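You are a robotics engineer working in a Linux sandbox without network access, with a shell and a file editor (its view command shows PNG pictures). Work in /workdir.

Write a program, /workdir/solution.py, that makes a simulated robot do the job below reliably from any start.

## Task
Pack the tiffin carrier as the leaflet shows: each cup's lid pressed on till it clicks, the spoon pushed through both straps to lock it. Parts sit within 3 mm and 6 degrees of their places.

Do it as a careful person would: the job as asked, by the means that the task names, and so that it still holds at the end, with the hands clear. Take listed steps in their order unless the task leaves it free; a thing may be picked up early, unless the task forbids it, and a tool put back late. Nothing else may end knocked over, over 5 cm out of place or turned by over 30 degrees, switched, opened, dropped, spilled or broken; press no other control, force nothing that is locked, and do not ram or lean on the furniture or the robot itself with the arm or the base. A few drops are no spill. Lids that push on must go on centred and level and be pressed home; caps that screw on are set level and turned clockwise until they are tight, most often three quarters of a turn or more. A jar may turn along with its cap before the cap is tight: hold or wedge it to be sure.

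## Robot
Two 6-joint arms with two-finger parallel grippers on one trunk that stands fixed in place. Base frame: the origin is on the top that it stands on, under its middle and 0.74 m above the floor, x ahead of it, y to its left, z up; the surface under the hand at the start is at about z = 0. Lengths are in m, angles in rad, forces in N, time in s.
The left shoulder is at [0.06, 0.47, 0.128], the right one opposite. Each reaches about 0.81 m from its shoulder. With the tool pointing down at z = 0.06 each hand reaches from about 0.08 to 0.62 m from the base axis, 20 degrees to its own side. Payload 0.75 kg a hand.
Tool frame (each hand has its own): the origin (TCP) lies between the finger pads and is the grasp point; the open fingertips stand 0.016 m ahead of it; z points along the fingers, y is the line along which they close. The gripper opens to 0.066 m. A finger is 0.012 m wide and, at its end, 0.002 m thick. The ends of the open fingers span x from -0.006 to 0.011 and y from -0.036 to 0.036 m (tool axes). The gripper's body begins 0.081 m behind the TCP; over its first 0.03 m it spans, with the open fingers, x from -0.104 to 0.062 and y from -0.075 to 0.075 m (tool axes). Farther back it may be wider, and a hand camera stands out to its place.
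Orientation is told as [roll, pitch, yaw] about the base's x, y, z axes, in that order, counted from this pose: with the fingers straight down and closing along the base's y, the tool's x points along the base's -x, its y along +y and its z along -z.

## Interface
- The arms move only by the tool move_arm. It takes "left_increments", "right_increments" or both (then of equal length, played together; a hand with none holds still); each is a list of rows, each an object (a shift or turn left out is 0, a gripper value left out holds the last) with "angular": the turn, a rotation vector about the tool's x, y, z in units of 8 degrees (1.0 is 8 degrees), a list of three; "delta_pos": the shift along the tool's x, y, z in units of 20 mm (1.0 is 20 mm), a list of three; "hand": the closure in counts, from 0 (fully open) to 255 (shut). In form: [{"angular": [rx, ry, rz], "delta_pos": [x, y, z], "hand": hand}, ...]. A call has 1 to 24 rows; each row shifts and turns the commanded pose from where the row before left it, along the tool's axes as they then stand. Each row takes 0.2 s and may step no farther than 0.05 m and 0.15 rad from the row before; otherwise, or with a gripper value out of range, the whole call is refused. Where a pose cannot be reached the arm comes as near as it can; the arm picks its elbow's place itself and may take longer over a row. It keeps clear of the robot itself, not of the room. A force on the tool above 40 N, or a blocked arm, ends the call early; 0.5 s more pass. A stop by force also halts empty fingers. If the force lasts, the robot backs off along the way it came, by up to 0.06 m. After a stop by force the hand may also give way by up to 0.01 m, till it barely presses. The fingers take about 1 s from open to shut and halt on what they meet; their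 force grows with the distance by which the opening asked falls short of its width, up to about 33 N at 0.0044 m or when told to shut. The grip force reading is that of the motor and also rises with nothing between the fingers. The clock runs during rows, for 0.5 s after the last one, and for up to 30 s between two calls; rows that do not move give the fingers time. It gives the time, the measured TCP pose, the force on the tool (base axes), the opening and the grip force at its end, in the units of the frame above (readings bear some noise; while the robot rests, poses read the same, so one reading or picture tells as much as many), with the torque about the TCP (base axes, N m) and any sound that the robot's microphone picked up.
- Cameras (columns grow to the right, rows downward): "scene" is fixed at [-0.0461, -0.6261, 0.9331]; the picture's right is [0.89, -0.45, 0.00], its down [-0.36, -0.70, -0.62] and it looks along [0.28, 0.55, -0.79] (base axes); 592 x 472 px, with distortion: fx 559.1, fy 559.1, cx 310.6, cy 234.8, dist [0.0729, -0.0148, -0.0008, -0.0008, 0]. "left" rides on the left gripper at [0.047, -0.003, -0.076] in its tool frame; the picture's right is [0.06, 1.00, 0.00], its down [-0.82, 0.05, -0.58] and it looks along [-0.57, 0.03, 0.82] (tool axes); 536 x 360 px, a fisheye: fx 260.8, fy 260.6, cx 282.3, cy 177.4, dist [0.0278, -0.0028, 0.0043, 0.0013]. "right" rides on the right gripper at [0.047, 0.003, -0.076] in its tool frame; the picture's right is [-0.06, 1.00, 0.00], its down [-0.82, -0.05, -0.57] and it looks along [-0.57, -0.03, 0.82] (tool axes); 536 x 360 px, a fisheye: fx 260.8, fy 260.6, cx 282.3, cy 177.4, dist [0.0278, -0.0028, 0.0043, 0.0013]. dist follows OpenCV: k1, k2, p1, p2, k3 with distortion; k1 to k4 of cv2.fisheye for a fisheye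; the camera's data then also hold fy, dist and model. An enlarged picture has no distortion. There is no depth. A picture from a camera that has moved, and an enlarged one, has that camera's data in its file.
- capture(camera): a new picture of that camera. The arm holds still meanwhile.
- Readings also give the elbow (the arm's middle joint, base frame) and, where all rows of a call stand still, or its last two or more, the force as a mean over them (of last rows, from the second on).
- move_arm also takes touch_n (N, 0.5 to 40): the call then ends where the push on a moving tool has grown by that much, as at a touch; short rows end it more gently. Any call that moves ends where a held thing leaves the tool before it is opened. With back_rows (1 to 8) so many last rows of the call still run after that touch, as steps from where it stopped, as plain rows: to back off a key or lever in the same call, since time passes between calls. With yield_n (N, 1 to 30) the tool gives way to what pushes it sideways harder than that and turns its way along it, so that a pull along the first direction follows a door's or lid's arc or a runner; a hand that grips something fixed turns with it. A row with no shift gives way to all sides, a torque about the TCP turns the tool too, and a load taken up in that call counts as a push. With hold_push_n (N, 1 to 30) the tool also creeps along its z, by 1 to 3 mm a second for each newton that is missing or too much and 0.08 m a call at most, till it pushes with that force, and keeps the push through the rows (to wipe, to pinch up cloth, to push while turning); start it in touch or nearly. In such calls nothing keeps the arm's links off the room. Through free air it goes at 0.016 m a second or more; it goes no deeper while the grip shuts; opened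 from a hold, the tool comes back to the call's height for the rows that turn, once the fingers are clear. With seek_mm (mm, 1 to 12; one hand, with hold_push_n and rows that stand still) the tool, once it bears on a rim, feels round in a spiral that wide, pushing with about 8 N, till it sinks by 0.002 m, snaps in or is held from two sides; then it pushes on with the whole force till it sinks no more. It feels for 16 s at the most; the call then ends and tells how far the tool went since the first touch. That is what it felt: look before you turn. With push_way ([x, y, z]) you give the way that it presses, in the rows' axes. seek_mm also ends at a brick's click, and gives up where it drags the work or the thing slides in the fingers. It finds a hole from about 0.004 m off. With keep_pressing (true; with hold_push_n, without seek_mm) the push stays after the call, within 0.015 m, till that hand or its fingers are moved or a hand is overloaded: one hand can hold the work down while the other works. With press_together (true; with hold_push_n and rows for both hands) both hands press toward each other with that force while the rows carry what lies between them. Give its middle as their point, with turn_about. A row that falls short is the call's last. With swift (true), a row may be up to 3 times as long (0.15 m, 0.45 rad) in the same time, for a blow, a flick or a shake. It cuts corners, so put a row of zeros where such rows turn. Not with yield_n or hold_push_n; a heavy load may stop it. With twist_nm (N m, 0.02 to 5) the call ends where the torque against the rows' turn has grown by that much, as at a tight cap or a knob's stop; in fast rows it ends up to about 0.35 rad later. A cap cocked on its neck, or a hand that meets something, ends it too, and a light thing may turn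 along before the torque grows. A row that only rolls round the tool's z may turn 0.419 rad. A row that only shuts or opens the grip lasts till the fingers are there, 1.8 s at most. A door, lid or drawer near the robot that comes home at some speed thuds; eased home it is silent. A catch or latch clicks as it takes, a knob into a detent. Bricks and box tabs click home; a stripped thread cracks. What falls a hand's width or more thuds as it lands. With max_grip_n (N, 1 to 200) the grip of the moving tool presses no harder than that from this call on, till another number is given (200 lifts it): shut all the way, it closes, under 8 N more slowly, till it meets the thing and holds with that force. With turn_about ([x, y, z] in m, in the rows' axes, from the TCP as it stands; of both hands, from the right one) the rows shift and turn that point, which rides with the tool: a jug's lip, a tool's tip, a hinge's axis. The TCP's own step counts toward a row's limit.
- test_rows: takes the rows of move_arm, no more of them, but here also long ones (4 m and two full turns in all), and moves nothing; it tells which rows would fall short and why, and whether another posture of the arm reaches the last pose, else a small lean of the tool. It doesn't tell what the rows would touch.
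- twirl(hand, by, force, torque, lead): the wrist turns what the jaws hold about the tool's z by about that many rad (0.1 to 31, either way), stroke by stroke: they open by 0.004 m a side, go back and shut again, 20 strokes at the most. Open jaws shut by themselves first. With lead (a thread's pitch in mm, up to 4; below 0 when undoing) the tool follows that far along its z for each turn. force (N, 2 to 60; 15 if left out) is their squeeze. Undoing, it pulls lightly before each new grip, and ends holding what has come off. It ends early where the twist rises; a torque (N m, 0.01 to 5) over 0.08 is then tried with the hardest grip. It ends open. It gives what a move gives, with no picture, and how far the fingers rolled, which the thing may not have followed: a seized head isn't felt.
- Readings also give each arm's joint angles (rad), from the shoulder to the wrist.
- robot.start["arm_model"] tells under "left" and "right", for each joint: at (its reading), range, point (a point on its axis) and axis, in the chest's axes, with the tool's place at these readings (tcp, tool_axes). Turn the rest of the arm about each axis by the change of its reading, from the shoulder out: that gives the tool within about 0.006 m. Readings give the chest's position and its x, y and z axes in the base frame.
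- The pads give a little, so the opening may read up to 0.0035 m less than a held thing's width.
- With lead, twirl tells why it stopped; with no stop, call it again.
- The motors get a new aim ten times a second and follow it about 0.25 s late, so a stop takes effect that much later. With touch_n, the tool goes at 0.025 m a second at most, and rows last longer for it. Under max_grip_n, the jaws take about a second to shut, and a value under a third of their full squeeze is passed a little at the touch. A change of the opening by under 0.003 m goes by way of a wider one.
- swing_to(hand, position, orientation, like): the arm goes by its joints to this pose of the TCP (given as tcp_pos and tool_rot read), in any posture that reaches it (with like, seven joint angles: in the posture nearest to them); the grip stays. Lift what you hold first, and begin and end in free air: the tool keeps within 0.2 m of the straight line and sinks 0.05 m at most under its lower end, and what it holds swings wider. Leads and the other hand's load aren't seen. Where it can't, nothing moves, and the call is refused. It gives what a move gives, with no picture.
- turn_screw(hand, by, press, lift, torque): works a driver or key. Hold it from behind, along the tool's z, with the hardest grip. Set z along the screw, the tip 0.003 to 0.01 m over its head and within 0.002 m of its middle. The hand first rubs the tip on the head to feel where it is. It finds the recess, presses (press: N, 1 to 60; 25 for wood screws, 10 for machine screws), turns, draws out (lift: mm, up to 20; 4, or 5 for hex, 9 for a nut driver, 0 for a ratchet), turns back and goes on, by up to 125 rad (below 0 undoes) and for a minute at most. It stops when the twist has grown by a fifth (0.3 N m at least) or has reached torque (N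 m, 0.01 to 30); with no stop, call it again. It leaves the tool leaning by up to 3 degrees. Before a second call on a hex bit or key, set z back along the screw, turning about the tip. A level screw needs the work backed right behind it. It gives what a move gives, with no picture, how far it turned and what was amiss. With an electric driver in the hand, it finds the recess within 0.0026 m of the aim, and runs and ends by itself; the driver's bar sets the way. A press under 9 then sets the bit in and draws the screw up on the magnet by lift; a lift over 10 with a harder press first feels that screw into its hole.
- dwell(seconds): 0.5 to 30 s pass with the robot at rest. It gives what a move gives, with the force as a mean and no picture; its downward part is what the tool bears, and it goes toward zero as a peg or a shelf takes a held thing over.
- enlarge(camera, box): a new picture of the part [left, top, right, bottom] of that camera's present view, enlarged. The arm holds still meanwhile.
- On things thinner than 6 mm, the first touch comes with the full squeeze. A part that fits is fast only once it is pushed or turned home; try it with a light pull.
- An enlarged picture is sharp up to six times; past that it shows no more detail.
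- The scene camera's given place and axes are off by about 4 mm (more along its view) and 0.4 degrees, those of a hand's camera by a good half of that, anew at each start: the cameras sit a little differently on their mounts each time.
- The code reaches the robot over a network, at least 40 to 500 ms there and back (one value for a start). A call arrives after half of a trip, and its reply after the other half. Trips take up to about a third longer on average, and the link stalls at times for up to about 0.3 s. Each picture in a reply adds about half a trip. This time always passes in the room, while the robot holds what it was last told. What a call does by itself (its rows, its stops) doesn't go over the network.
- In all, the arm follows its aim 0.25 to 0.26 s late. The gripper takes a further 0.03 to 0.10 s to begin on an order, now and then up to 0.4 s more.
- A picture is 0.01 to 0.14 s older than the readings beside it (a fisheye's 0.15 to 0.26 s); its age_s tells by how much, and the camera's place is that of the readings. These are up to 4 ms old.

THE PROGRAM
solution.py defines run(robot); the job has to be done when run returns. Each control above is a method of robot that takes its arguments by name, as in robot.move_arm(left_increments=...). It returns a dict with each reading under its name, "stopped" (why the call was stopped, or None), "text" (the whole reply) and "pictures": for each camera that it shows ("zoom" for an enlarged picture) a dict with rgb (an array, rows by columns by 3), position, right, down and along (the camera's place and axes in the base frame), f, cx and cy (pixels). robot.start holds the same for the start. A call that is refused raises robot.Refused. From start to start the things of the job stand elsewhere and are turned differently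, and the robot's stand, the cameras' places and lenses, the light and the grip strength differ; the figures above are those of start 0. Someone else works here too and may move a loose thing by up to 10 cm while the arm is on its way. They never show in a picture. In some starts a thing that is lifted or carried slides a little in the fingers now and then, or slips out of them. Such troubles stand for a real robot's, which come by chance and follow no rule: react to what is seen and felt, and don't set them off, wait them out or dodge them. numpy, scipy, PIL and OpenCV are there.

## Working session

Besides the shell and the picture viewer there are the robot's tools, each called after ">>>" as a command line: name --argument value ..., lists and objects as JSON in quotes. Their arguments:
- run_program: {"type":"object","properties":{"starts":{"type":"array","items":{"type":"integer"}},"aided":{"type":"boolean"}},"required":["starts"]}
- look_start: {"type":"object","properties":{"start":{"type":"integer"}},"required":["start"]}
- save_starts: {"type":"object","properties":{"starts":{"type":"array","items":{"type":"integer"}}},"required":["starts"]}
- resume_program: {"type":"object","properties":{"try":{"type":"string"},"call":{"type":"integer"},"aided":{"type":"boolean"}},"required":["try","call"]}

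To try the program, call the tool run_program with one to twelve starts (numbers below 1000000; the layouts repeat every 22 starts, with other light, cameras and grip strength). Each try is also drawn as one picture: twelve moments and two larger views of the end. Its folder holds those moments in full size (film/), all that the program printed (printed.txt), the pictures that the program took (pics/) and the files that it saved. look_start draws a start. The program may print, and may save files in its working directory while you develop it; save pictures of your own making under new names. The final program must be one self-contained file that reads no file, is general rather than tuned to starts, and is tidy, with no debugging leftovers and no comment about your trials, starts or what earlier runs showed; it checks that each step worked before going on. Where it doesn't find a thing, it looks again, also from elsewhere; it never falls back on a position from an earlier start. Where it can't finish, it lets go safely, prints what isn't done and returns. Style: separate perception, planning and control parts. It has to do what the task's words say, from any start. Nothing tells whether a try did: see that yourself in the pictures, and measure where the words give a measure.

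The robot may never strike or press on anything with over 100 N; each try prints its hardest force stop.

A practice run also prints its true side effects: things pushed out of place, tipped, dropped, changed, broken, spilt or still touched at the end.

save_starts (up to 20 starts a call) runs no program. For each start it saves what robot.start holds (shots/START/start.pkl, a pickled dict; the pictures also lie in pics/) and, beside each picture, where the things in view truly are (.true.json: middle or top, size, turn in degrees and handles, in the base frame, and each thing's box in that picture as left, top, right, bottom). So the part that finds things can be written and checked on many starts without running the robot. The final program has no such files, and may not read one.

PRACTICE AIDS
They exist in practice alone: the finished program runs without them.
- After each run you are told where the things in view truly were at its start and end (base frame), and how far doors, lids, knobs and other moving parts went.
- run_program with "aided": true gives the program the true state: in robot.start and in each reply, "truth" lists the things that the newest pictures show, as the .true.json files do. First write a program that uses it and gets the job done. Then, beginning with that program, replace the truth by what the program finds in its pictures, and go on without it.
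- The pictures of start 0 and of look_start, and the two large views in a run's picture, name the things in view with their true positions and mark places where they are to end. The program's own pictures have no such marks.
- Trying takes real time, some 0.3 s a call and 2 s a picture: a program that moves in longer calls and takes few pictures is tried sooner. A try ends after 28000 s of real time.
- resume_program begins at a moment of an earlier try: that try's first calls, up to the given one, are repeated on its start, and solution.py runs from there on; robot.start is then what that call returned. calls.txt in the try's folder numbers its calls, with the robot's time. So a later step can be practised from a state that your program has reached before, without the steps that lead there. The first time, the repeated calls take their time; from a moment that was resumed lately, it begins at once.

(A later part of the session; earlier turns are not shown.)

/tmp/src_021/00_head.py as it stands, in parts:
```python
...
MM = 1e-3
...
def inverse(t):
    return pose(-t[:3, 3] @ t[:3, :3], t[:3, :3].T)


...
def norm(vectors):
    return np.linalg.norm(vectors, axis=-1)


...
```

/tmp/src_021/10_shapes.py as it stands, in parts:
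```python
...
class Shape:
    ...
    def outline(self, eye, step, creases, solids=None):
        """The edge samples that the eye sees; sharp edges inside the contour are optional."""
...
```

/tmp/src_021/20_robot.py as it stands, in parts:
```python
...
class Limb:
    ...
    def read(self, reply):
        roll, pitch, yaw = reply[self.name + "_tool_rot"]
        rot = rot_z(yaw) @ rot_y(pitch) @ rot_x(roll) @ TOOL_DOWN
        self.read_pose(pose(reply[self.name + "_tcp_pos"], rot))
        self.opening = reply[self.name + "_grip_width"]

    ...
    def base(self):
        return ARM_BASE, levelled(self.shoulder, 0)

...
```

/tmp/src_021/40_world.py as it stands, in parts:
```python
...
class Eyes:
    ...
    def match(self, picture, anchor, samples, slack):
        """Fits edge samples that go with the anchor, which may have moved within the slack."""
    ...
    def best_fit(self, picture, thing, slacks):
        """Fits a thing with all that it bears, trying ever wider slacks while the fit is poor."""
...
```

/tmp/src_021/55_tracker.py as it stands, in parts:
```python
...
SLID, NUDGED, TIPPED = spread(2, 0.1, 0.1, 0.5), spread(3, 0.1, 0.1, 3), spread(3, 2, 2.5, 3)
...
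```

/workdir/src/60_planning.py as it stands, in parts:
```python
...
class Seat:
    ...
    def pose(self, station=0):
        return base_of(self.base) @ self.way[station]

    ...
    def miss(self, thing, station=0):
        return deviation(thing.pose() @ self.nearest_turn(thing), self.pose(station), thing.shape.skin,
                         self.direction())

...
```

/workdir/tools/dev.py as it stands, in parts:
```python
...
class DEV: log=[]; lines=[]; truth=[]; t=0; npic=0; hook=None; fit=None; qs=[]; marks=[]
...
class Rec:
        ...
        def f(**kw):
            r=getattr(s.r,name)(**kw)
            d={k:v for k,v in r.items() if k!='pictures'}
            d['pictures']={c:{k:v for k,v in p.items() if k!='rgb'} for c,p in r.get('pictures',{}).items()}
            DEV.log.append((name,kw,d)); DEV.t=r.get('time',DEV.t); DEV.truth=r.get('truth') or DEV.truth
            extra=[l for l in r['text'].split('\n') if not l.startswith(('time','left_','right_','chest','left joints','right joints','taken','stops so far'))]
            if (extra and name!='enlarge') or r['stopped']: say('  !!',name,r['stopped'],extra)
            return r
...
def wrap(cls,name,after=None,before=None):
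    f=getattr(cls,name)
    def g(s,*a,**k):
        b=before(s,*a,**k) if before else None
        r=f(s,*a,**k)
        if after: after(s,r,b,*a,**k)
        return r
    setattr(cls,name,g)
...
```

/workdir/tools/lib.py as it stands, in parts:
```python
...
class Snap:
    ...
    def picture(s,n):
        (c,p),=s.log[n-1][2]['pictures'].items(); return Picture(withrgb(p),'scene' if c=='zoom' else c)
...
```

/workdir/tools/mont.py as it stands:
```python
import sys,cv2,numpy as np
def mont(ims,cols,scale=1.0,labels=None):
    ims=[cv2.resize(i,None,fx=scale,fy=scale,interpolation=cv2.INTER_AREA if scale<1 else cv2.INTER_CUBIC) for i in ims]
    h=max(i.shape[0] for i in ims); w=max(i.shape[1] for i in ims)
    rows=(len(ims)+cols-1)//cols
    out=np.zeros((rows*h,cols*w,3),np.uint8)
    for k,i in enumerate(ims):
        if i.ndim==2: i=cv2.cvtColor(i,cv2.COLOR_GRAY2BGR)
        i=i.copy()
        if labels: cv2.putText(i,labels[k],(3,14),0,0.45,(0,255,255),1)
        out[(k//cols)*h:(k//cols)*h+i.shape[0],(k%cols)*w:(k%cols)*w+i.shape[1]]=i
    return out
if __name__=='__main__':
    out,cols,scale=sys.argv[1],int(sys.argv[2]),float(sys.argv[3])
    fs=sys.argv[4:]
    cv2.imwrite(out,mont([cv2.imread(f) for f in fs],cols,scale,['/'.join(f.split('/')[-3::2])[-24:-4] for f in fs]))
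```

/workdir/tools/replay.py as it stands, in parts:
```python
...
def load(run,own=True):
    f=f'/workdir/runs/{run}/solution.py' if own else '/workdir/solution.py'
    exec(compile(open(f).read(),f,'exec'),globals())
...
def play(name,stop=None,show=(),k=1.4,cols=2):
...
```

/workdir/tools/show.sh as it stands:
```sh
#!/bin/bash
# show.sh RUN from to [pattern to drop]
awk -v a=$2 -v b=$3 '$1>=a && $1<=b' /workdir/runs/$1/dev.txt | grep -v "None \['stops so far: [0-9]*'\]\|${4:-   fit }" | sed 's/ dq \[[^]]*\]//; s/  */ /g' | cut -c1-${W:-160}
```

View /tmp/a.png

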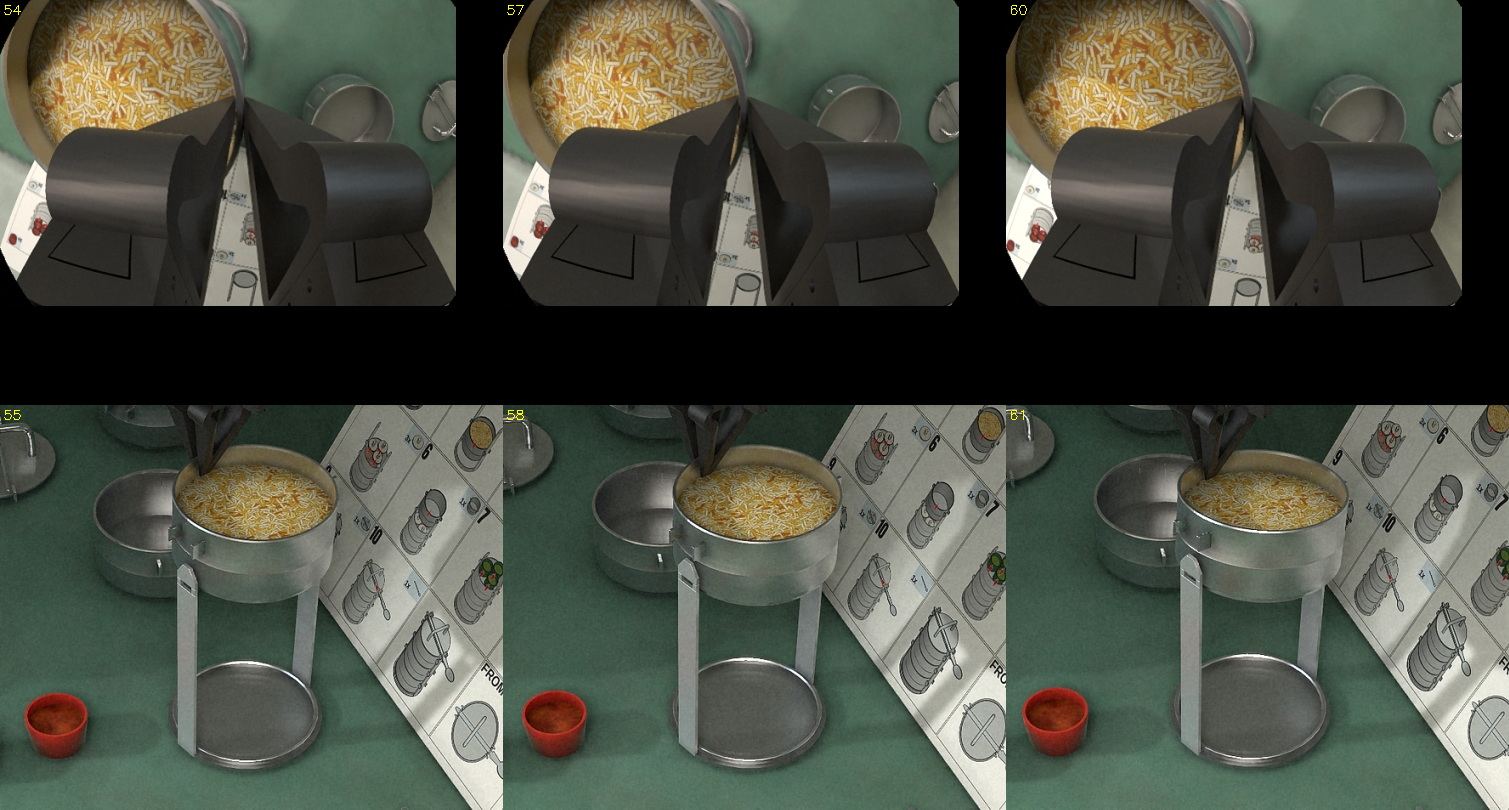

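```bash
cd /workdir && W=110 tools/show.sh 023_start99 186 300 | grep "AT\|SETB" | cut -d' ' -f1,6- | tr '\n' ';'; echo; grep "==\|SETB\|snap" runs/023_start102/dev.txt | cut -c1-100 | grep -B3 -A6 "has turned"
```

```text
191 True [ -2.5 27.9 165.2] [-0.8 2.7 -2.5] ;194 True [ -0.6 28.3 151. ] [ 0.2 0.1 -0.1] ;197 True [ 0.5 27.8 121.9] [ 0.1 -0.2 0. ] ;200 True [ -0.5 -0.1 119.4] [ 0.2 -0.2 0.3] ;203 True [ -0.2 0.1 107.9] [-1.3 2.1 -0.5] ;207 True [ 4. 0.8 100.2] [-2.1 1.4 2. ] ;210 True [ 7.6 2.8 101. ] [ 3.6 -0.4 1.4] ;213 True [ 0.4 1.4 117.2] [-0.3 -0.3 -0.1] ;216 True [ 0.5 0.8 110. ] [-0.8 -0.2 -1.1] ;220 True [ -3.5 -2.8 105.1] [-6.2 6.9 -1. ] ;223 True [ -3.4 1.4 105.2] [3.6 6.9 1.4] ;226 True [ -1.5 2.1 113.1] [ 3.3 0.7 -0.5] ;229 True [ -1.8 26.6 119.2] [ 0.1 0.5 -0.6] ;233 True [ -1.8 0.9 114. ] [ 0.6 0.4 -0.4] ;236 True [ -1.1 28.4 121.2] [ 0.1 0.2 -0.2] ;239 True [ -1.6 -0.5 116.5] [ 0.2 0.2 -0.3] ;242 True [ -0.8 0.6 106.8] [ 0.1 0.2 -0.1] ;245 True [-0.1 0.2 93.3] [ 0.3 0.1 -0.1] ;248 True [-1.2 -0.5 74.9] [ 0.3 0.3 -0.2] ;251 True [ 0. 0.3 15.4] [0.6 0.2 0.1] ;254 True [-0.7 0. 6.8] [ 0. 0. -0.2] ;255 does not go in;271 True [ -0.4 28.2 164.8] [ 0.1 -0.2 0.1] ;274 True [ 0.3 27.5 152.6] [-0.2 -0. 0.2] ;277 True [ -0.6 27.5 121.9] [-0.1 -0.1 0.1] ;280 True [ -1.7 -0.1 117.9] [-0.1 0. -0.1] ;283 True [ 0.2 0.5 105.8] [ 0.5 -0.1 0.3] ;286 True [-0.9 0.2 94.4] [ 0. 0. -0.] ;289 True [-0.1 0.3 75.1] [ 0.2 -0.2 -0.2] ;292 True [ 0.2 0. 17.6] [0.1 0. 0.1] ;295 True [-0.1 0.6 6.5] [ 0.2 -0.1 -0.2] ;298 True [ 0.1 -0.4 0.7] [-0. -0.1 -0.2] ;
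182   289 == plan pickle cup at [ 11. 160.] by left cost 3.4/1.6 w 3 lean -24 cpu 2
220   355 == plan pickle cup at [153.  -6.] by left cost 3.1/1.6 w 3 lean -24 cpu 1
262   422 == plan lid at [434. -29.] by left cost 2.9/1.0 w 12 lean -15 cpu 0
289   471 ** SETBACK it has turned in the fingers
294   480 ** SETBACK it cannot be put there as it sits in the hand
296   482 ** SETBACK it cannot be put there as it sits in the hand
318   513 == plan lid at [139.   0.] by left cost 1.8/0.0 w 12 lean -0 cpu 0
350   566   !! move_arm None ['heard: snap']
360   576 == plan lid at [ 329. -102.] by left cost 3.1/1.0 w 12 lean -15 cpu 1
390   629   !! move_arm None ['heard: snap']
```

```bash
cd /workdir && cat > exp/r9.py <<'E'
import pickle,glob,re,numpy as np
for r in sorted(glob.glob('/workdir/runs/02[13]*')+glob.glob('/workdir/runs/01[678]*')):
    try: start,log=pickle.load(open(r+'/log.pkl','rb'))
    except Exception: continue
    A=[]
    for l in open(r+'/dev.txt'):
        if 'AT ' in l and ('tier' in l or 'cover' in l):
            v=[float(x) for x in re.findall(r'-?\d+\.\d*',l[l.index('['):])]; A.append((int(l.split()[0]),v,'cover' in l))
    out=[]
    for k in range(1,len(A)-2):
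        if A[k-1][1][1]>20 and abs(A[k][1][1])<8:
            def off(n):
                T=log[n-1][2]['truth']; f=[t for t in T if t['name']=='tiffin frame']; t=max((t for t in T if 'tier' in t['name']),key=lambda t:t['centre'][2])
                a=np.radians(f[0]['yaw']); return np.subtract(t['centre'],f[0]['centre'])[:2]@[np.cos(a),np.sin(a)]
            s=[a for a in A[k+1:k+3] if np.hypot(*a[1][3:5])>2]
            out.append('%.1f/%.1f%s'%(A[k][1][0],off(A[k][0]),' SNAG%+.0f'%s[-1][1][4] if s else ''))
    print(r[14:],' | '.join(out))
E
python3 exp/r9.py; W=130 tools/show.sh 023_start102 268 292 '   fit \|see frame\|see empty\|cup'
```

```text
016_start44 
016_start45 
016_start51 
016_start57 
016_start61 
016_start62 
016_start63 
016_start64 
017_start47 0.9/0.0 | 4.3/0.0 | 1.2/0.0
017_start56 0.2/0.0 | -0.3/0.0 | 0.0/0.0
017_start65 -0.5/-0.0 | -0.2/0.0 | 0.4/-0.0
017_start66 1.0/-0.0 | -1.1/0.0 | -2.4/0.0
018_start70 0.1/0.0 | 2.0/-0.0 | 0.7/-0.0
018_start75 -0.8/0.0 | 0.5/0.0 | 1.0/0.0
018_start79 -1.1/0.0 SNAG+4 | -1.2/0.0 | 0.6/0.0
018_start80 0.0/0.0 | 0.5/-0.0 | -0.1/-0.0
018_start83 -0.0/-0.0 | 0.5/-0.0 | 0.4/0.0
018_start85 0.4/0.0 | 1.3/0.0 | -0.4/-0.0 | 0.4/0.0 | -0.9/0.0
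021_start67 -0.7/-0.0 | -0.4/-0.0 | 0.4/0.0
021_start68 0.6/-0.0 | 1.4/-0.0 | 1.3/-0.0
021_start71 0.7/-0.0 | -0.8/-0.0 | -0.6/0.0
021_start72 0.8/0.0 | 0.7/0.0 | -3.1/-0.0 | -0.9/0.0
021_start73 0.9/-0.0 | -0.1/-0.0 | -0.6/0.0
021_start80 1.1/-0.0 | 1.7/-0.0 | 0.1/-0.0
021_start82 -0.2/0.0 | -0.0/0.0 | 0.3/0.0
021_start84 0.1/-0.0 | 1.2/0.0 | 0.7/0.0
023_start102 -0.2/0.0 | -0.2/0.0 | -0.2/0.0
023_start107 0.2/0.0 | 1.3/0.0
023_start93 -0.3/-0.0 | -0.4/-0.0
023_start94 0.8/-0.0 | -1.5/-0.0 | -0.4/-0.0
023_start96 0.3/-0.0 SNAG-3 | -0.0/-0.0 | 0.1/0.0
023_start99 0.5/-0.0 SNAG+7 | 0.5/-0.0 | 0.1/-0.0 | -0.5/-0.0 SNAG+1 | -1.8/-0.0 | -1.6/-0.0 | -1.7/-0.0
268 440 grip 66.0 -> 65.6 0.1
269 440 see lid True n 91 q l89/l89 sur 2 [ 0.1 0.1 -0. ] [0. 0. 0.] err [-0.6 -5.3 -0. ] tilt 0.0/0
269 440 see lid True n 77 q l68/l74 sur 5 [-0.1 -0.2 -0. ] [ 0. -0. 0.] err far
270 443 mv l [434 -29 55] miss [-0.3 0.3 0.4] F [-8.8, 12.4, -4.4]
271 443 see lid True n 159 q l75/l76 sur 0 [-0. 0.1 0. ] [ 0. -0. 0.] err [-0.6 -5.2 -0. ] tilt 0.0/0
272 446 mv l [434 -29 29] miss [-0.5 0.2 -1.6] F [4.4, -7.2, -1.1]
273 447 grip 0.0 -> 12.1 33.0
274 449 mv l [433 -28 68] miss [-0.6 0.8 -1.3] F [-8.1, 12.2, -5.1]
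275 449 see lid True n 114 q l86/l85 sur 1 [-0.2 -0.6 0.3] [ 0.4 2.1 -0.2] err [-0.4 -5.6 0.8] tilt 2.5/0
277 456 mv l [341 227 249] miss [ 2.3 -1.1 -0.7] F [7.9, -7.1, 5.7]
279 456 see lid True n 111 q l83/l84 sur 2 [-0.5 0.2 0.4] [0.2 0.5 0.1] err [ 0.7 -4.8 -0.5] tilt 0.5/2
279 456 AT lid True [ -1.4 -4.1 127.3] [ 0.3 -0.1 -0. ] 
280 461 mv l [336 230 162] miss [-0.1 0.7 -0.3] F [0.5, -1.4, -2.8]
282 461 see lid True n 111 q l85/l84 sur 0 [-0.1 0.1 0.1] [0.2 0. 0. ] err [ 0.2 -4.3 -0.3] tilt 0.3/2
282 461 AT lid True [ 0.6 0.3 40.4] [ 0. -0.3 -0. ] 
283 465 mv l [338 229 145] miss [1.9 0.4 2.4] F [1.2, -0.2, 2.2]
285 465 see lid True n 105 q l64/l89 sur 21 [-1.4 0.2 0. ] [0.9 4.7 0.1] err [ 0.7 -4.3 -0.1] tilt 4.4/2
285 465 AT lid True [ 0.8 -0.3 22.5] [ 4.2 -0.6 -0. ] 
286 469 mv l [337 230 146] miss [1.2 0.6 3.4] F [3.0, -2.2, 3.8]
287 471 mv l [338 229 135] miss [ 2.9 -0.3 4.8] F [6.5, -7.4, 6.1]
289 471 see lid True n 103 q l90 sur 0 [-7.1 0.6 0.9] [ 2. 23.9 0.7] err [ 0.5 -5. -0.4] tilt 23.3/23
289 471 AT lid True [ 0.1 3.5 14. ] [23.1 0.3 0.1] 
289 471 ** SETBACK it has turned in the fingers
290 475 mv l [337 230 146] miss [-0.9 0.6 -1.5] F [2.7, -5.1, 0.7]
291 477 mv l [338 229 167] miss [-0.5 0.2 -0.3] F [2.4, -2.6, 2.0]
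292 478 grip 0.0 -> 12.1 32.8
```

```bash
cd /workdir && export OMP_NUM_THREADS=1 OPENBLAS_NUM_THREADS=1 && cat > exp/r10.py <<'E'
import sys
exec(open('/workdir/tools/replay.py').read())
name=sys.argv[1]; load(name)
P={}
for m in('hand_picture','scene_picture'): wrap(Eyes,m,lambda s,r,b,*a,m=m,**k: P.__setitem__(m,r))
def test(s,r,b,limb,lid,seat):
    if seat.then and 30*MM<seat.miss(lid)[1]<70*MM:
        eyes,cup=s.eyes,seat.base; standing=cup.local; out=[]
        for cup.local in (inverse(cup.bearer.pose())@lid.pose()@inverse(seat.way[0]),standing):
            fits=[m.fit for m in (eyes.best_fit(p,cup,[SLID/4]) for p in P.values()) if m]
            out.append((round(sum((f.quality-.55)*len(f.samples) for f in fits)),[(f.picture.camera[0],round(f.quality*100),len(f.samples)) for f in fits]))
        print(len(DEV.log),'hang',*out[0],'stand',*out[1])
wrap(Tracker,'watch',test)
play(name,int(sys.argv[2]))
E
(python3 exp/r10.py 023_start93 400 > /tmp/o1 &  python3 exp/r10.py 023_start102 800 > /tmp/o2; wait); python3 exp/r10.py 023_start94 830 > /tmp/o3; cat /tmp/o1 /tmp/o2 /tmp/o3 | grep hang
```

```text
321 hang 18 [('l', 72, 61), ('s', 63, 87)] stand 31 [('l', 73, 69), ('s', 85, 61)]
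369 hang 14 [('l', 64, 98), ('s', 61, 79)] stand 41 [('l', 78, 101), ('s', 80, 71)]
389 hang 52 [('l', 76, 98), ('s', 99, 72)] stand -35 [('l', 39, 106), ('s', 28, 66)]
396 hang 46 [('l', 72, 98), ('s', 96, 72)] stand -29 [('l', 38, 105), ('s', 41, 82)]
399 hang 41 [('l', 66, 98), ('s', 97, 73)] stand -37 [('l', 37, 106), ('s', 35, 84)]
282 hang 13 [('l', 72, 79)] stand -12 [('l', 18, 31)]
338 hang 12 [('l', 73, 63)] stand 12 [('l', 72, 68)]
380 hang 11 [('l', 61, 100), ('s', 68, 39)] stand 55 [('l', 89, 104), ('s', 92, 52)]
421 hang 12 [('l', 67, 98)] stand 23 [('l', 79, 96)]
673 hang 12 [('l', 73, 65)] stand 1 [('l', 57, 46)]
676 hang 10 [('l', 71, 65)] stand 3 [('l', 59, 71)]
719 hang -8 [('l', 47, 101)] stand 25 [('l', 75, 123)]
762 hang 16 [('l', 95, 41)] stand 0 []
302 hang 17 [('l', 68, 63), ('s', 64, 99)] stand 35 [('l', 76, 69), ('s', 83, 72)]
341 hang 17 [('l', 66, 99), ('s', 63, 72)] stand 49 [('l', 86, 109), ('s', 81, 57)]
353 hang 13 [('l', 75, 64)] stand 36 [('l', 88, 69), ('s', 80, 53)]
395 hang -16 [('l', 39, 103), ('s', 57, 61)] stand 50 [('l', 79, 131), ('s', 85, 61)]
638 hang 6 [('s', 66, 51)] stand -2 [('s', 47, 30)]
644 hang 5 [('s', 68, 39)] stand 0 []
650 hang 3 [('s', 62, 45)] stand 0 []
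731 hang 22 [('l', 73, 62), ('s', 68, 84)] stand 17 [('l', 52, 40), ('s', 85, 61)]
816 hang 10 [('l', 68, 63), ('s', 57, 91)] stand 40 [('l', 64, 62), ('s', 83, 123)]
```

```bash
cd /workdir && export OMP_NUM_THREADS=1 OPENBLAS_NUM_THREADS=1 && cat > exp/r10.py <<'E'
import sys
exec(open('/workdir/tools/replay.py').read())
name=sys.argv[1]; load(name)
P={}; S={}
for m in('hand_picture','scene_picture'): wrap(Eyes,m,lambda s,r,b,*a,m=m,**k: P.__setitem__(m,r))
def test(s,r,b,limb,lid,seat):
    if seat.then: S[lid]=seat
    seat=S.get(lid)
    if seat and lid.bearer is limb and seat.base.bearer is not lid and 75*MM<norm(seat.miss(lid)):
        eyes,cup=s.eyes,seat.base; standing=cup.local; out=[]
        for cup.local in (inverse(cup.bearer.pose())@lid.pose()@inverse(seat.way[0]),standing):
            sm=[eyes.outline(p,cup)[0] for p in P.values()]; sm=[x[x[:,0,2]<lid.pose()[2,3]-8*MM] for x in sm]
            fits=[eyes.match(p,cup,x,SLID/4) for p,x in zip(P.values(),sm) if len(x)>10]
            out.append((round(sum((f.quality-.55)*len(f.samples) for f in fits)),[(f.picture.camera[0],round(f.quality*100),len(f.samples)) for f in fits]))
        print(len(DEV.log),round(lid.pose()[2,3]*1e3),'hang',*out[0],'stand',*out[1])
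wrap(Tracker,'watch',test)
play(name,int(sys.argv[2]))
E
(python3 exp/r10.py 023_start93 470 > /tmp/o1 &  python3 exp/r10.py 023_start102 800 > /tmp/o2; wait); (python3 exp/r10.py 023_start94 830 > /tmp/o3 & python3 exp/r10.py 023_start107 430 > /tmp/o4; wait); cat /tmp/o1 /tmp/o4 /tmp/o2 /tmp/o3 | grep hang
```

```text
318 172 hang -9 [('l', 75, 20), ('s', 27, 48)] stand 51 [('l', 86, 37), ('s', 92, 106)]
366 251 hang -30 [('l', 30, 47), ('s', 18, 50)] stand 32 [('l', 62, 28), ('s', 87, 93)]
439 255 hang 41 [('l', 96, 47), ('s', 96, 52)] stand -39 [('s', 20, 110)]
457 223 hang 42 [('l', 100, 48), ('s', 100, 46)] stand -11 [('l', 5, 21)]
460 45 hang 35 [('l', 99, 48), ('s', 92, 38)] stand 0 []
464 27 hang 29 [('l', 84, 48), ('s', 95, 37)] stand 0 []
467 44 hang 37 [('l', 98, 49), ('s', 95, 40)] stand 0 []
286 222 hang -36 [('l', 16, 48), ('s', 18, 47)] stand 36 [('l', 100, 12), ('s', 85, 102)]
362 253 hang -34 [('l', 33, 47), ('s', 3, 46)] stand 17 [('l', 75, 29), ('s', 88, 34)]
425 225 hang 41 [('l', 91, 46), ('s', 100, 55)] stand -5 [('l', 35, 23)]
428 44 hang 36 [('l', 86, 46), ('s', 95, 55)] stand 0 []
279 222 hang -14 [('l', 25, 46)] stand 8 [('l', 81, 32)]
303 171 hang -22 [('l', 15, 50), ('s', 39, 12)] stand 0 []
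306 43 hang -23 [('l', 10, 50), ('s', 55, 11)] stand 0 []
309 7 hang -13 [('l', 29, 50)] stand 0 []
312 1 hang -24 [('l', 8, 50)] stand 0 []
335 226 hang 8 [('l', 94, 21)] stand 8 [('l', 88, 24)]
377 250 hang -13 [('l', 27, 46), ('s', 51, 13)] stand 54 [('l', 73, 27), ('s', 94, 126)]
418 253 hang -12 [('l', 29, 46)] stand 3 [('l', 66, 26)]
716 252 hang -15 [('l', 23, 48)] stand 7 [('l', 85, 23)]
759 253 hang 0 [] stand 0 []
299 227 hang -13 [('l', 81, 21), ('s', 18, 49)] stand 39 [('l', 73, 30), ('s', 86, 111)]
338 249 hang -29 [('l', 33, 46), ('s', 15, 49)] stand 28 [('l', 72, 28), ('s', 85, 78)]
392 251 hang -40 [('l', 13, 49), ('s', 5, 38)] stand 22 [('s', 93, 58)]
635 255 hang -10 [('s', 21, 31)] stand 33 [('s', 84, 111)]
728 257 hang -20 [('l', 72, 18), ('s', 9, 49)] stand 33 [('l', 54, 26), ('s', 90, 97)]
813 254 hang -14 [('l', 67, 21), ('s', 17, 42)] stand 40 [('l', 81, 31), ('s', 96, 77)]
```

```bash
cd /workdir; wc -l src/*; cat src/60_planning.py
```

```text
   144 src/00_head.py
   203 src/10_shapes.py
   160 src/20_robot.py
   269 src/30_vision.py
   283 src/40_world.py
   154 src/50_finder.py
   118 src/55_tracker.py
   428 src/60_planning.py
   131 src/70_control.py
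   319 src/80_job.py
  2209 total
# ======================================================================================
# Planning: grasps and seats
# ======================================================================================

FRAME_FLOOR, TIER_PITCH, TIER_FLOOR, LID_SEAT, STRAP_TOP, CUP_RADIUS = 5, 56, 6, 27, 203.3, 32.9
CUP_BEARINGS = 90 * DEG, 210 * DEG, 330 * DEG
HOVER = 70 * MM
FINE, FAIR = (1.2, 2.5), (2.2, 4)


class Grasp:
    """The tool's pose in a part's axes, the part's width there, and the openings to take it and let it go."""

    def __init__(self, tool, width, opening, release, cost=0):
        self.tool, self.width, self.opening, self.release, self.cost = tool, width, opening, release, cost

    @property
    def force(self):
        """Fingers that close at a slant squeeze gently, lest the part flips."""
        return 10 if abs(self.tool[2, 1]) > np.sin(14.5 * DEG) else FULL_SQUEEZE


def lookout(thing, tool):
    """From where the hand looks at a thing before it takes it there; a tier's lugs have to show."""
    return pose(HOVER * np.r_[-tool[:2, 2], 1]) @ tool @ pose([50 * MM * (thing.kind in TIERS), 0, 0])


def pinch(point, bearing, lean, roll):
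    """The tool pose that closes along the bearing, its pads reaching down to the point."""
    rot = rot_z((bearing - 90) * DEG) @ rot_x(roll * DEG) @ rot_y(lean * DEG) @ TOOL_DOWN
    pad = np.multiply(point, MM) + UP * PAD_RADIUS * (abs(rot[2, 0]) + abs(rot[2, 2]))
    return pose(pad - rot @ PAD, rot)


def both_ways(*angles):
    return [0] + [side * angle for angle in angles for side in (-1, 1)]


def grasps_for(thing):
    """Leaning costs something, and so does a poor view of the part from the hand's camera."""
    def family(point, bearings, leans, sizes, cost=0, roll=0):
        return [Grasp(pinch(point, bearing, lean, roll), *np.multiply(sizes, MM), cost + abs(lean) / 15)
                for bearing in bearings for lean in leans]

    steep = np.array(both_ways(15, 28, 38, 45, 50, 54))
    back, forth = steep[steep <= 0], steep[steep > 0]
    if thing.kind == "lid":
        options = family((0, 0, 9.8), [0], steep, (12.4, 30, 20))
    elif thing.kind in ROUND:
        options = (family((26, 0, 23.5), [0, 180], [0, -12, -24], (2.8, 16, 8))
                   + family((26, 0, 23.5), [0, 180], [12, 24], (2.8, 16, 8), 1)
                   + family((0, 0, 17), [0], back, (53.5, 66, 66), 0.3)
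                   + family((0, 0, 17), [0], forth, (53.5, 66, 66), 2))
    elif thing.kind == "cover":
        options = [grasp for roll in both_ways(14)
                   for grasp in family((0, 0, 37.5), [0], steep[:9], (8.1, 30, 24), abs(roll) / 5, roll)]
    elif thing.kind == "spoon":
        neck, sizes = (62, 0, -8), (13, 32, 28)
        options = [grasp for roll in both_ways(7, 12, 15, 17, 18.5, 20)
                   for bearing, leans, cost in ((-90, back, 0), (-90, forth, 8), (90, steep, 8))
                   for grasp in family(neck, [bearing], leans, sizes, cost + (roll / 5) ** 2, roll)]
    else:
        floor = 46 if thing.kind == "rice tier" else 39
        options = [grasp for angle in both_ways(15, 30) for grasp in
                   family(rot_z(angle * DEG) @ [0, 62.7, floor], [90 + angle, angle - 90],
                          both_ways(12, 24), (3.3, 18, 10), abs(angle) / 15)]
    return sorted(options, key=lambda grasp: grasp.cost)


def symmetries(thing):
    count = 24 if thing.kind in ROUND else 1 if thing.kind == "spoon" else 2
    return [pose(rot=rot_z(2 * np.pi * k / count)) for k in range(count)]


class Seat:
    """Where a part goes, on a base or on the table (None).

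    Its way holds the part's poses from its place back to free air; the robot looks at each
    of these stations, and has an aim for how near it comes (mm, across and along the way).
    If it snags, it feels for the opening along the tight direction. The part is pressed on
    with the forces in turn and has to end within the play. A part that clicks onto its base
    then goes on to another seat, and takes the base along.
    """

    LEEWAY = 4.5 * MM

    def __init__(self, base, place, stations, axis=UP, forces=(2,), play=(4, 4), tight=0 * UP, then=None):
        self.base, self.forces, self.play, self.then = base, forces, np.multiply(play, MM), then
        self.way = [place @ pose(np.multiply(offset, MM if np.ndim(offset) else axis * MM)) for offset in stations]
        self.aims, self.tight = list(stations.values()), tight

    def pose(self, station=0):
        return base_of(self.base) @ self.way[station]

    def poses(self):
        return [self.pose(station) for station in range(len(self.way))]

    def direction(self):
        return unit(self.pose(1)[:3, 3] - self.pose()[:3, 3])

    def nearest_turn(self, thing):
        """The turn that leaves the thing looking the same and best lines its axes up with the seat."""
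        angle = yaw_of(inverse(thing.pose()) @ self.pose())
        step = 2 * np.pi / len(symmetries(thing))
        return pose(rot=rot_z(angle if thing.kind in ROUND else step * round(angle / step)))

    def miss(self, thing, station=0):
        return deviation(thing.pose() @ self.nearest_turn(thing), self.pose(station), thing.shape.skin,
                         self.direction())

    def station_of(self, thing):
        """The station at which the thing is, or None if it is off the way."""
        misses = np.array([self.miss(thing, station) for station in range(len(self.way))])
        station = int(norm(misses).argmin())
        return station if (misses[station] < [8 * MM, 35 * MM]).all() else None

    def holds(self, thing):
        centred = deviation(thing.pose(), self.pose(), [0 * UP], self.direction())[0] < 2.2 * MM
        return thing.bearer is self.base and not self.then and centred and (self.miss(thing) < self.play).all()


class Stroke(Seat):
    """The way on which the spoon's tail comes down beside a thing and sweeps it along the table."""

    LEEWAY = 10 * MM

    def __init__(self, thing, yaw, length):
        side, start = np.sign(length), pose(levelled(thing.pose(), 0)[:3, 3], rot_z(yaw))
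        offsets = (0, length - 20 * side, 0), (0, length / 2 - 30 * side, 0), (0, -42 * side, 0), (0, -42 * side, 55)
        super().__init__(None, start @ pose(UP * 14 * MM, rot_y(-8 * DEG)) @ pose(AHEAD * 80 * MM),
                         dict.fromkeys(offsets, (3, 5)), forces=())
        self.track = [start @ pose([0, y * MM, 0]) for y in np.linspace(0, length, 8)]


def tier_seat(frame, level):
    """A tier slips in between the straps from the side; then its lugs go down over their tips."""
    height = FRAME_FLOOR + level * TIER_PITCH
    top = STRAP_TOP - height
    between = [top - depth for depth in (125, 67, 48, 35) if top - depth > 14]
    stations = {0: FINE, **dict.fromkeys([7, *between, top - 24, (0, 28, top - 20), (0, 28, top + 10)], FAIR)}
    return Seat(frame, pose(UP * height * MM), stations, forces=(3,))


def cover_seat(frame):
    stations = {0: FAIR, 7: FAIR, 16: FAIR, 27: FINE, 40: FAIR}
    return Seat(frame, pose(UP * (FRAME_FLOOR + 3 * TIER_PITCH) * MM), stations, forces=(3,), tight=AHEAD)


def cup_place(bearing):
    return pose(rot_z(bearing) @ [CUP_RADIUS, 0, TIER_FLOOR] * MM)


def cup_seat(dish, bearing):
    return Seat(dish, cup_place(bearing), {0: FINE, 6: FINE, 20: FAIR, 37: FAIR, 68: FAIR})


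def lid_seat(cup, dish, bearing):
    """Once the lid is on, the cup is set right by it."""
    closed = Seat(dish, raised(cup_place(bearing), LID_SEAT * MM), {0: FINE, 5: FINE, 37: FAIR, 68: FAIR})
    return Seat(cup, pose(UP * LID_SEAT * MM), {0: (2.2, 4.5), 8: FINE, 20: FAIR, 40: FAIR},
                forces=(4, 7, 11, 15), then=closed)


def spoon_seat(frame, side):
    """The blade passes the middle of the first slot and dips a little toward the cover."""
    line = pose(rot=rot_z(side)) @ pose([67.5 * MM, 0, 184.7 * MM], rot_y(-0.6 * DEG))
    guided = 3, 4
    stations = {0: (3.5, 0.9), 8: guided, 20: guided, 30: FAIR, 45: FAIR, 90: guided, 135: guided, 153: guided,
                163: FINE, 185: FAIR}
    return Seat(frame, line @ pose([-39.2 * MM, 0, 0]), stations, axis=AHEAD, forces=(), play=(7, 2.2),
                tight=UP)


def table_seat(thing, x, y, yaw):
    lying = pose(UP * 7.5 * MM, rot_y(-1.35 * DEG)) if thing.kind == "spoon" else pose()
    return Seat(None, pose([x, y, 0], rot_z(yaw)) @ lying, {0: (4, 4), 8: (4, 4), 45: (4, 4)})


# ======================================================================================
# Planning: clearance, transfers and paths
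# ======================================================================================

Transfer = namedtuple("Transfer", "cost limb grasp turn seat")
TOO_COSTLY, RELAY_COST = 44, 3
FREE_AIR, SAFE_HEIGHT, MOST_TILT = 0.02, 0.31, 8 * DEG


def gap_between(movers, obstacles, limit):
    """The least distance between two lists of placed shapes, or the limit if that is less."""
    centres = np.array([carry(place, shape.centre) for shape, place in obstacles])
    radii = np.array([shape.radius for shape, _ in obstacles])
    for shape, place in movers:
        for k in np.flatnonzero(norm(centres - carry(place, shape.centre)) < radii + shape.radius + limit):
            other, where = obstacles[k]
            relative = inverse(where) @ place
            limit = other.gap_to(carry(relative, shape.skin), limit)
            limit = shape.gap_to(carry(inverse(relative), other.skin), limit)
            if limit <= 0:
                return 0
    return limit


def height_of(movers):
    return min((shape.skin @ place[2, :3]).min() + place[2, 3] for shape, place in movers)


def digging(tool, opening):
    """How far the fingers would reach into the table."""
    return max(0, -height_of(fingers_at(tool, opening)))


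def gap_to_base(limb, palm):
    """The robot by itself keeps the palm well clear of the arm's base."""
    return gap_between([palm], [limb.base()], 80 * MM) - 40 * MM


def strain(joints):
    """What a posture costs: more near the joints' limits and with the arm stretched."""
    room = np.minimum(joints - JOINT_LOW, JOINT_HIGH - joints).min()
    if room < 0.03 or joints[2] < 0.48 or joints[4] < 0.2:
        return np.inf
    return (2 * max(0, 1 - room / 0.25) ** 2 + 8 * max(0, 1.15 - joints[2]) ** 2 + 40 * max(0, 0.62 - joints[2])
            + 4 * max(0, 0.6 - joints[4]) + 0.04 * joints[5] ** 2)


def straight(limb, start, goal, step=4 * MM):
    """The joint path on which the tool goes straight from one pose to another."""
    delta = difference(goal, start)
    count = int(max(norm(delta[:3]) / step, norm(delta[3:]) / 0.05)) + 1
    return [limb.solve(nudged(start, delta * (k + 1) / count)) for k in range(count)]


class Planner:
    """Chooses arms, grasps, spots and paths in the world as it is known."""

    def __init__(self, world):
        self.world = world

    def obstacles(self, *movers):
        things = [thing for thing in self.world.things if not any(map(thing.goes_with, movers))]
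        return self.world.fixtures() + [(thing.shape, thing.pose()) for thing in things]

    def overhang(self, points):
        """How far points lie beyond the part of the table on which the job's things were seen."""
        planes = self.world.ground.equations
        return max(0, (points[:, :2] @ planes[:, :2].T + planes[:, 2]).max())

    def crowding(self, limb, tools, opening, obstacles):
        """What it costs that the arm passes near things at these poses."""
        gap = 15 * MM
        for tool in tools:
            upper, fore, palm, *fingers = limb.shapes(limb.solve(tool), opening)
            gap = min(height_of([fore, palm]), gap_between([fore, palm], obstacles, 2 * gap)) / 2
            gap = gap_between([upper, *fingers], obstacles, min(gap, gap_to_base(limb, palm)))
            if gap < 1.2 * MM:
                return np.inf
        return (9 * MM / gap - 0.6 + 0.5 * digging(tools[0], opening) / MM
                + 12 * self.overhang(carry(tools[0], PALM.skin[::12])))

    def stances(self, thing, places, taking):
        """A function of limb and grasp: the cost and the thing's turn that suit these places best."""
        obstacles, turns = self.obstacles(thing), symmetries(thing)

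        @lru_cache(maxsize=None)
        def stance(limb, grasp):
            ways = [[place @ turn @ grasp.tool for place in places] for turn in turns]
            if taking:
                ways = [[tool, raised(tool, 25 * MM), lookout(thing, tool)] for tool, *_ in ways]
            strains = [max(strain(limb.true_joints(tool) - limb.errors[:6]) for tool in (way[0], way[-1]))
                       for way in ways]
            best = TOO_COSTLY, None
            for k in np.argsort(strains):
                if strains[k] < best[0] - 0.2:
                    opening = grasp.opening if taking else grasp.release
                    cost = strains[k] + self.crowding(limb, ways[k], opening, obstacles)
                    best = (cost, turns[k]) if cost < best[0] else best
            return best
        return stance

    def cheapest(self, grasps, taking, putting, seat, bound):
        best = Transfer(bound, None, None, None, seat)
        for grasp, limb in itertools.product(grasps, self.world.limbs.values()):
            if grasp.cost < best.cost and grasp.cost + taking(limb, grasp)[0] < best.cost:
                cost = grasp.cost + taking(limb, grasp)[0] + putting(limb, grasp)[0]
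                if cost < best.cost:
                    best = Transfer(cost, limb, grasp, taking(limb, grasp)[1], seat)
        return best

    def transfer(self, thing, seat, grasps):
        """The best way to bring a thing to a seat, or else to a spot from which that is easier."""
        taking = self.stances(thing, [thing.pose()], True)
        putting = self.stances(thing, seat.poses(), False)
        best = self.cheapest(grasps, taking, putting, seat, TOO_COSTLY)
        for count, spot in enumerate(self.spots(thing)[:60] if best.cost > RELAY_COST + 3 else []):
            if count >= 8 and best.limb and thing.kind in ROUND:
                break
            resting = self.stances(thing, spot.poses(), True)
            first = self.cheapest(grasps, taking, resting, spot, best.cost - RELAY_COST)
            second = self.cheapest(grasps, resting, putting, seat, best.cost - RELAY_COST - first.cost)
            if first.limb and second.limb:
                best = first._replace(cost=first.cost + second.cost + RELAY_COST)
        return best

    def effort(self, thing, places, taking=False, bound=TOO_COSTLY):
        """What it costs at the least to take a thing at these places, or to lead it along them."""
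        stance = self.stances(thing, places, taking)
        return self.cheapest(grasps_for(thing), stance, lambda *_: (0, None), None, bound).cost

    def stroke(self, spoon, thing):
        """The best stroke that brings a thing well within reach."""
        obstacles = self.obstacles(thing, spoon)
        best = TOO_COSTLY, None
        for yaw, length in itertools.product(both_ways(*range(10, 80, 10)), both_ways(80, 130, 180, 230)[1:]):
            stroke = Stroke(thing, (180 + yaw) * DEG, length)
            movers = [(spoon.shape, place) for place in stroke.poses()] + [(thing.shape, p) for p in stroke.track]
            if gap_between(movers, obstacles, FREE_AIR) > FREE_AIR / 2:
                beyond = pose(1.025 * stroke.track[-1][:3, 3])
                cost = abs(length) / 100 + self.effort(thing, [beyond], True, best[0])
                cost += self.effort(spoon, stroke.poses(), False, best[0] - cost + 1)
                best = (cost, stroke) if cost < best[0] else best
        if best[1] is None:
            raise Unfinished(f"the {thing.kind} is out of reach")
        return best[1]

    def turn_for(self, thing, grasp, seat):
        """The turn at which a thing best goes to a seat as it sits in the hand, or None."""
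        actual = Grasp(inverse(thing.local), grasp.width, grasp.opening, grasp.release)
        return self.stances(thing, seat.poses(), False)(thing.bearer, actual)[1]

    def has_room(self, thing, grasp, seat):
        """Whether the hand can go all the way to a seat with the thing turned as it is."""
        limb, tools = thing.bearer, [place @ inverse(thing.local) for place in seat.poses()]
        return np.isfinite(sum(strain(limb.solve(tool)) for tool in tools)
                           + self.crowding(limb, tools, grasp.release, self.obstacles(thing)))

    def spots(self, thing):
        """Seats on free parts of the table; roomy ones near to both arms come first."""
        obstacles, options = self.obstacles(thing), []
        yaws = np.arange(0, 2 * np.pi / len(symmetries(thing)) - DEG, 30 * DEG)
        for x, y, yaw in itertools.product(np.arange(0.1, 0.56, 0.04), np.arange(-0.32, 0.6, 0.04), yaws):
            seat = table_seat(thing, x, y, yaw)
            if self.overhang(carry(seat.pose(), thing.shape.skin[::6])) == 0:
                gap = gap_between([(thing.shape, seat.pose())], obstacles, 3 * FREE_AIR)
                if gap > FREE_AIR:
                    reach = max(norm(limb.shoulder[:2, 3] - [x, y]) for limb in self.world.limbs.values())
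                    options.append((reach - 2 * gap, seat))
        return [seat for _, seat in sorted(options, key=lambda option: option[0])]

    def gauge(self, limb, opening=None):
        """A function of the joints: the gap between the limb with its load and all else."""
        others = [link for other in self.world.limbs.values() if other is not limb for link in other.shapes()]
        obstacles = self.obstacles(limb) + others
        carried = [(t.shape, inverse(limb.pose()) @ t.pose()) for t in self.world.things if t.goes_with(limb)]

        def gap(joints, floor=0):
            links = limb.shapes(joints, opening)
            load = [(shape, links[2][1] @ local) for shape, local in carried]
            least = min(height_of(links[1:] + load) - floor, gap_to_base(limb, links[2]),
                        gap_between(links[2:3] + load, links[:1], 2 * FREE_AIR))
            return min(gap_between(links[1:] + load, obstacles, least), 3 * gap_between(links[:1], obstacles, 0.01))
        return gap

    def rise(self, limb):
        """How far the tool has to go straight up to be in free air, or as free as it can get."""
        gap, gaps = self.gauge(limb), []
        for height in np.arange(13) * FREE_AIR:
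            joints = limb.solve(raised(limb.pose(), height))
            if gaps and (gaps[-1] > 1.1 * FREE_AIR or np.isinf(strain(joints))):
                break
            gaps.append(gap(joints))
        return np.argmax(gaps) * FREE_AIR

    def descent(self, limb):
        """How far the tool can go straight down until it or its load meets something."""
        gap = self.gauge(limb)
        return next((depth for depth in np.arange(0, 0.4, 2 * MM)
                     if gap(limb.solve(raised(limb.pose(), -depth))) <= 0), 0)

    def route(self, limb, goal, lowest):
        """Joint paths up and across to where a straight way leads on to the goal; a load stays upright."""
        held, gap = self.world.held_by(limb), self.gauge(limb)
        if self.overhang(np.array([limb.pose()[:3, 3], goal[:3, 3]])) > 0.08:
            lowest = SAFE_HEIGHT

        def upright(joints):
            if held is None or held.kind in ("lid", "spoon"):
                return joints
            place = limb.pose(joints) @ held.local
            excess = 1 - MOST_TILT / max(MOST_TILT, tilt_of(place))
            return limb.solve(nudged(place, excess * difference(levelled(place), place)) @ inverse(held.local))

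        def via(tool, height, radius):
            """The tool drawn up and in as far as that is easy; for the rest the whole arm tips back."""
            outward = (tool[:3, 3] - limb.shoulder[:3, 3]) * [1, 1, 0]
            shift = UP * max(0, max(lowest, height) - tool[2, 3]) - unit(outward) * max(0, norm(outward) - radius)
            for share in np.linspace(1, 0, 11):
                joints = limb.solve(pose(share * shift) @ tool)
                if strain(joints) < 4:
                    break
            return joints - np.eye(6)[1] * min(0.5, (1 - share) * shift[2] / norm(outward))

        def across(first, last):
            length = norm(limb.pose(last)[:3, 3] - limb.pose(first)[:3, 3])
            count = int(abs(last - first).max() / 0.05 + length / 0.025)
            return [upright(first + (last - first) * (k + 1) / (count + 1)) for k in range(count)] + [last]

        needs = [min(FREE_AIR, 0.7 * gap(end)) for end in (limb.joints, limb.solve(goal))]
        best = -0.6 * FREE_AIR, None
        for radius, height in itertools.product((1, 0.5, 0.4, 0.28), (0.1, 0.15, 0.2, 0.25, 0.28, 0.31, 0.34)):
            first, last = via(limb.pose(), height, radius), via(goal, height, radius)
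            legs = [straight(limb, limb.pose(), limb.pose(first), 0.015), across(first, last),
                    straight(limb, limb.pose(last), goal, 0.015)]
            path = np.concatenate(legs)
            if (path < JOINT_LOW).any() or (path > JOINT_HIGH).any() or abs(np.diff(path, axis=0)).max() > 0.6:
                continue
            spare = 0
            for leg, need, floor in ((legs[1], FREE_AIR, 55 * MM), (legs[0], needs[0], 0), (legs[2], needs[1], 0)):
                for joints in leg:
                    if spare > best[0] and need > 0:
                        spare = min(spare, (gap(joints, floor) / need - 1) * FREE_AIR)
            best = (spare, legs[:2]) if spare > best[0] else best
            if spare == 0:
                break
        if best[1] is None:
            raise Setback("there is no free way for the arm")
        return best[1]
```

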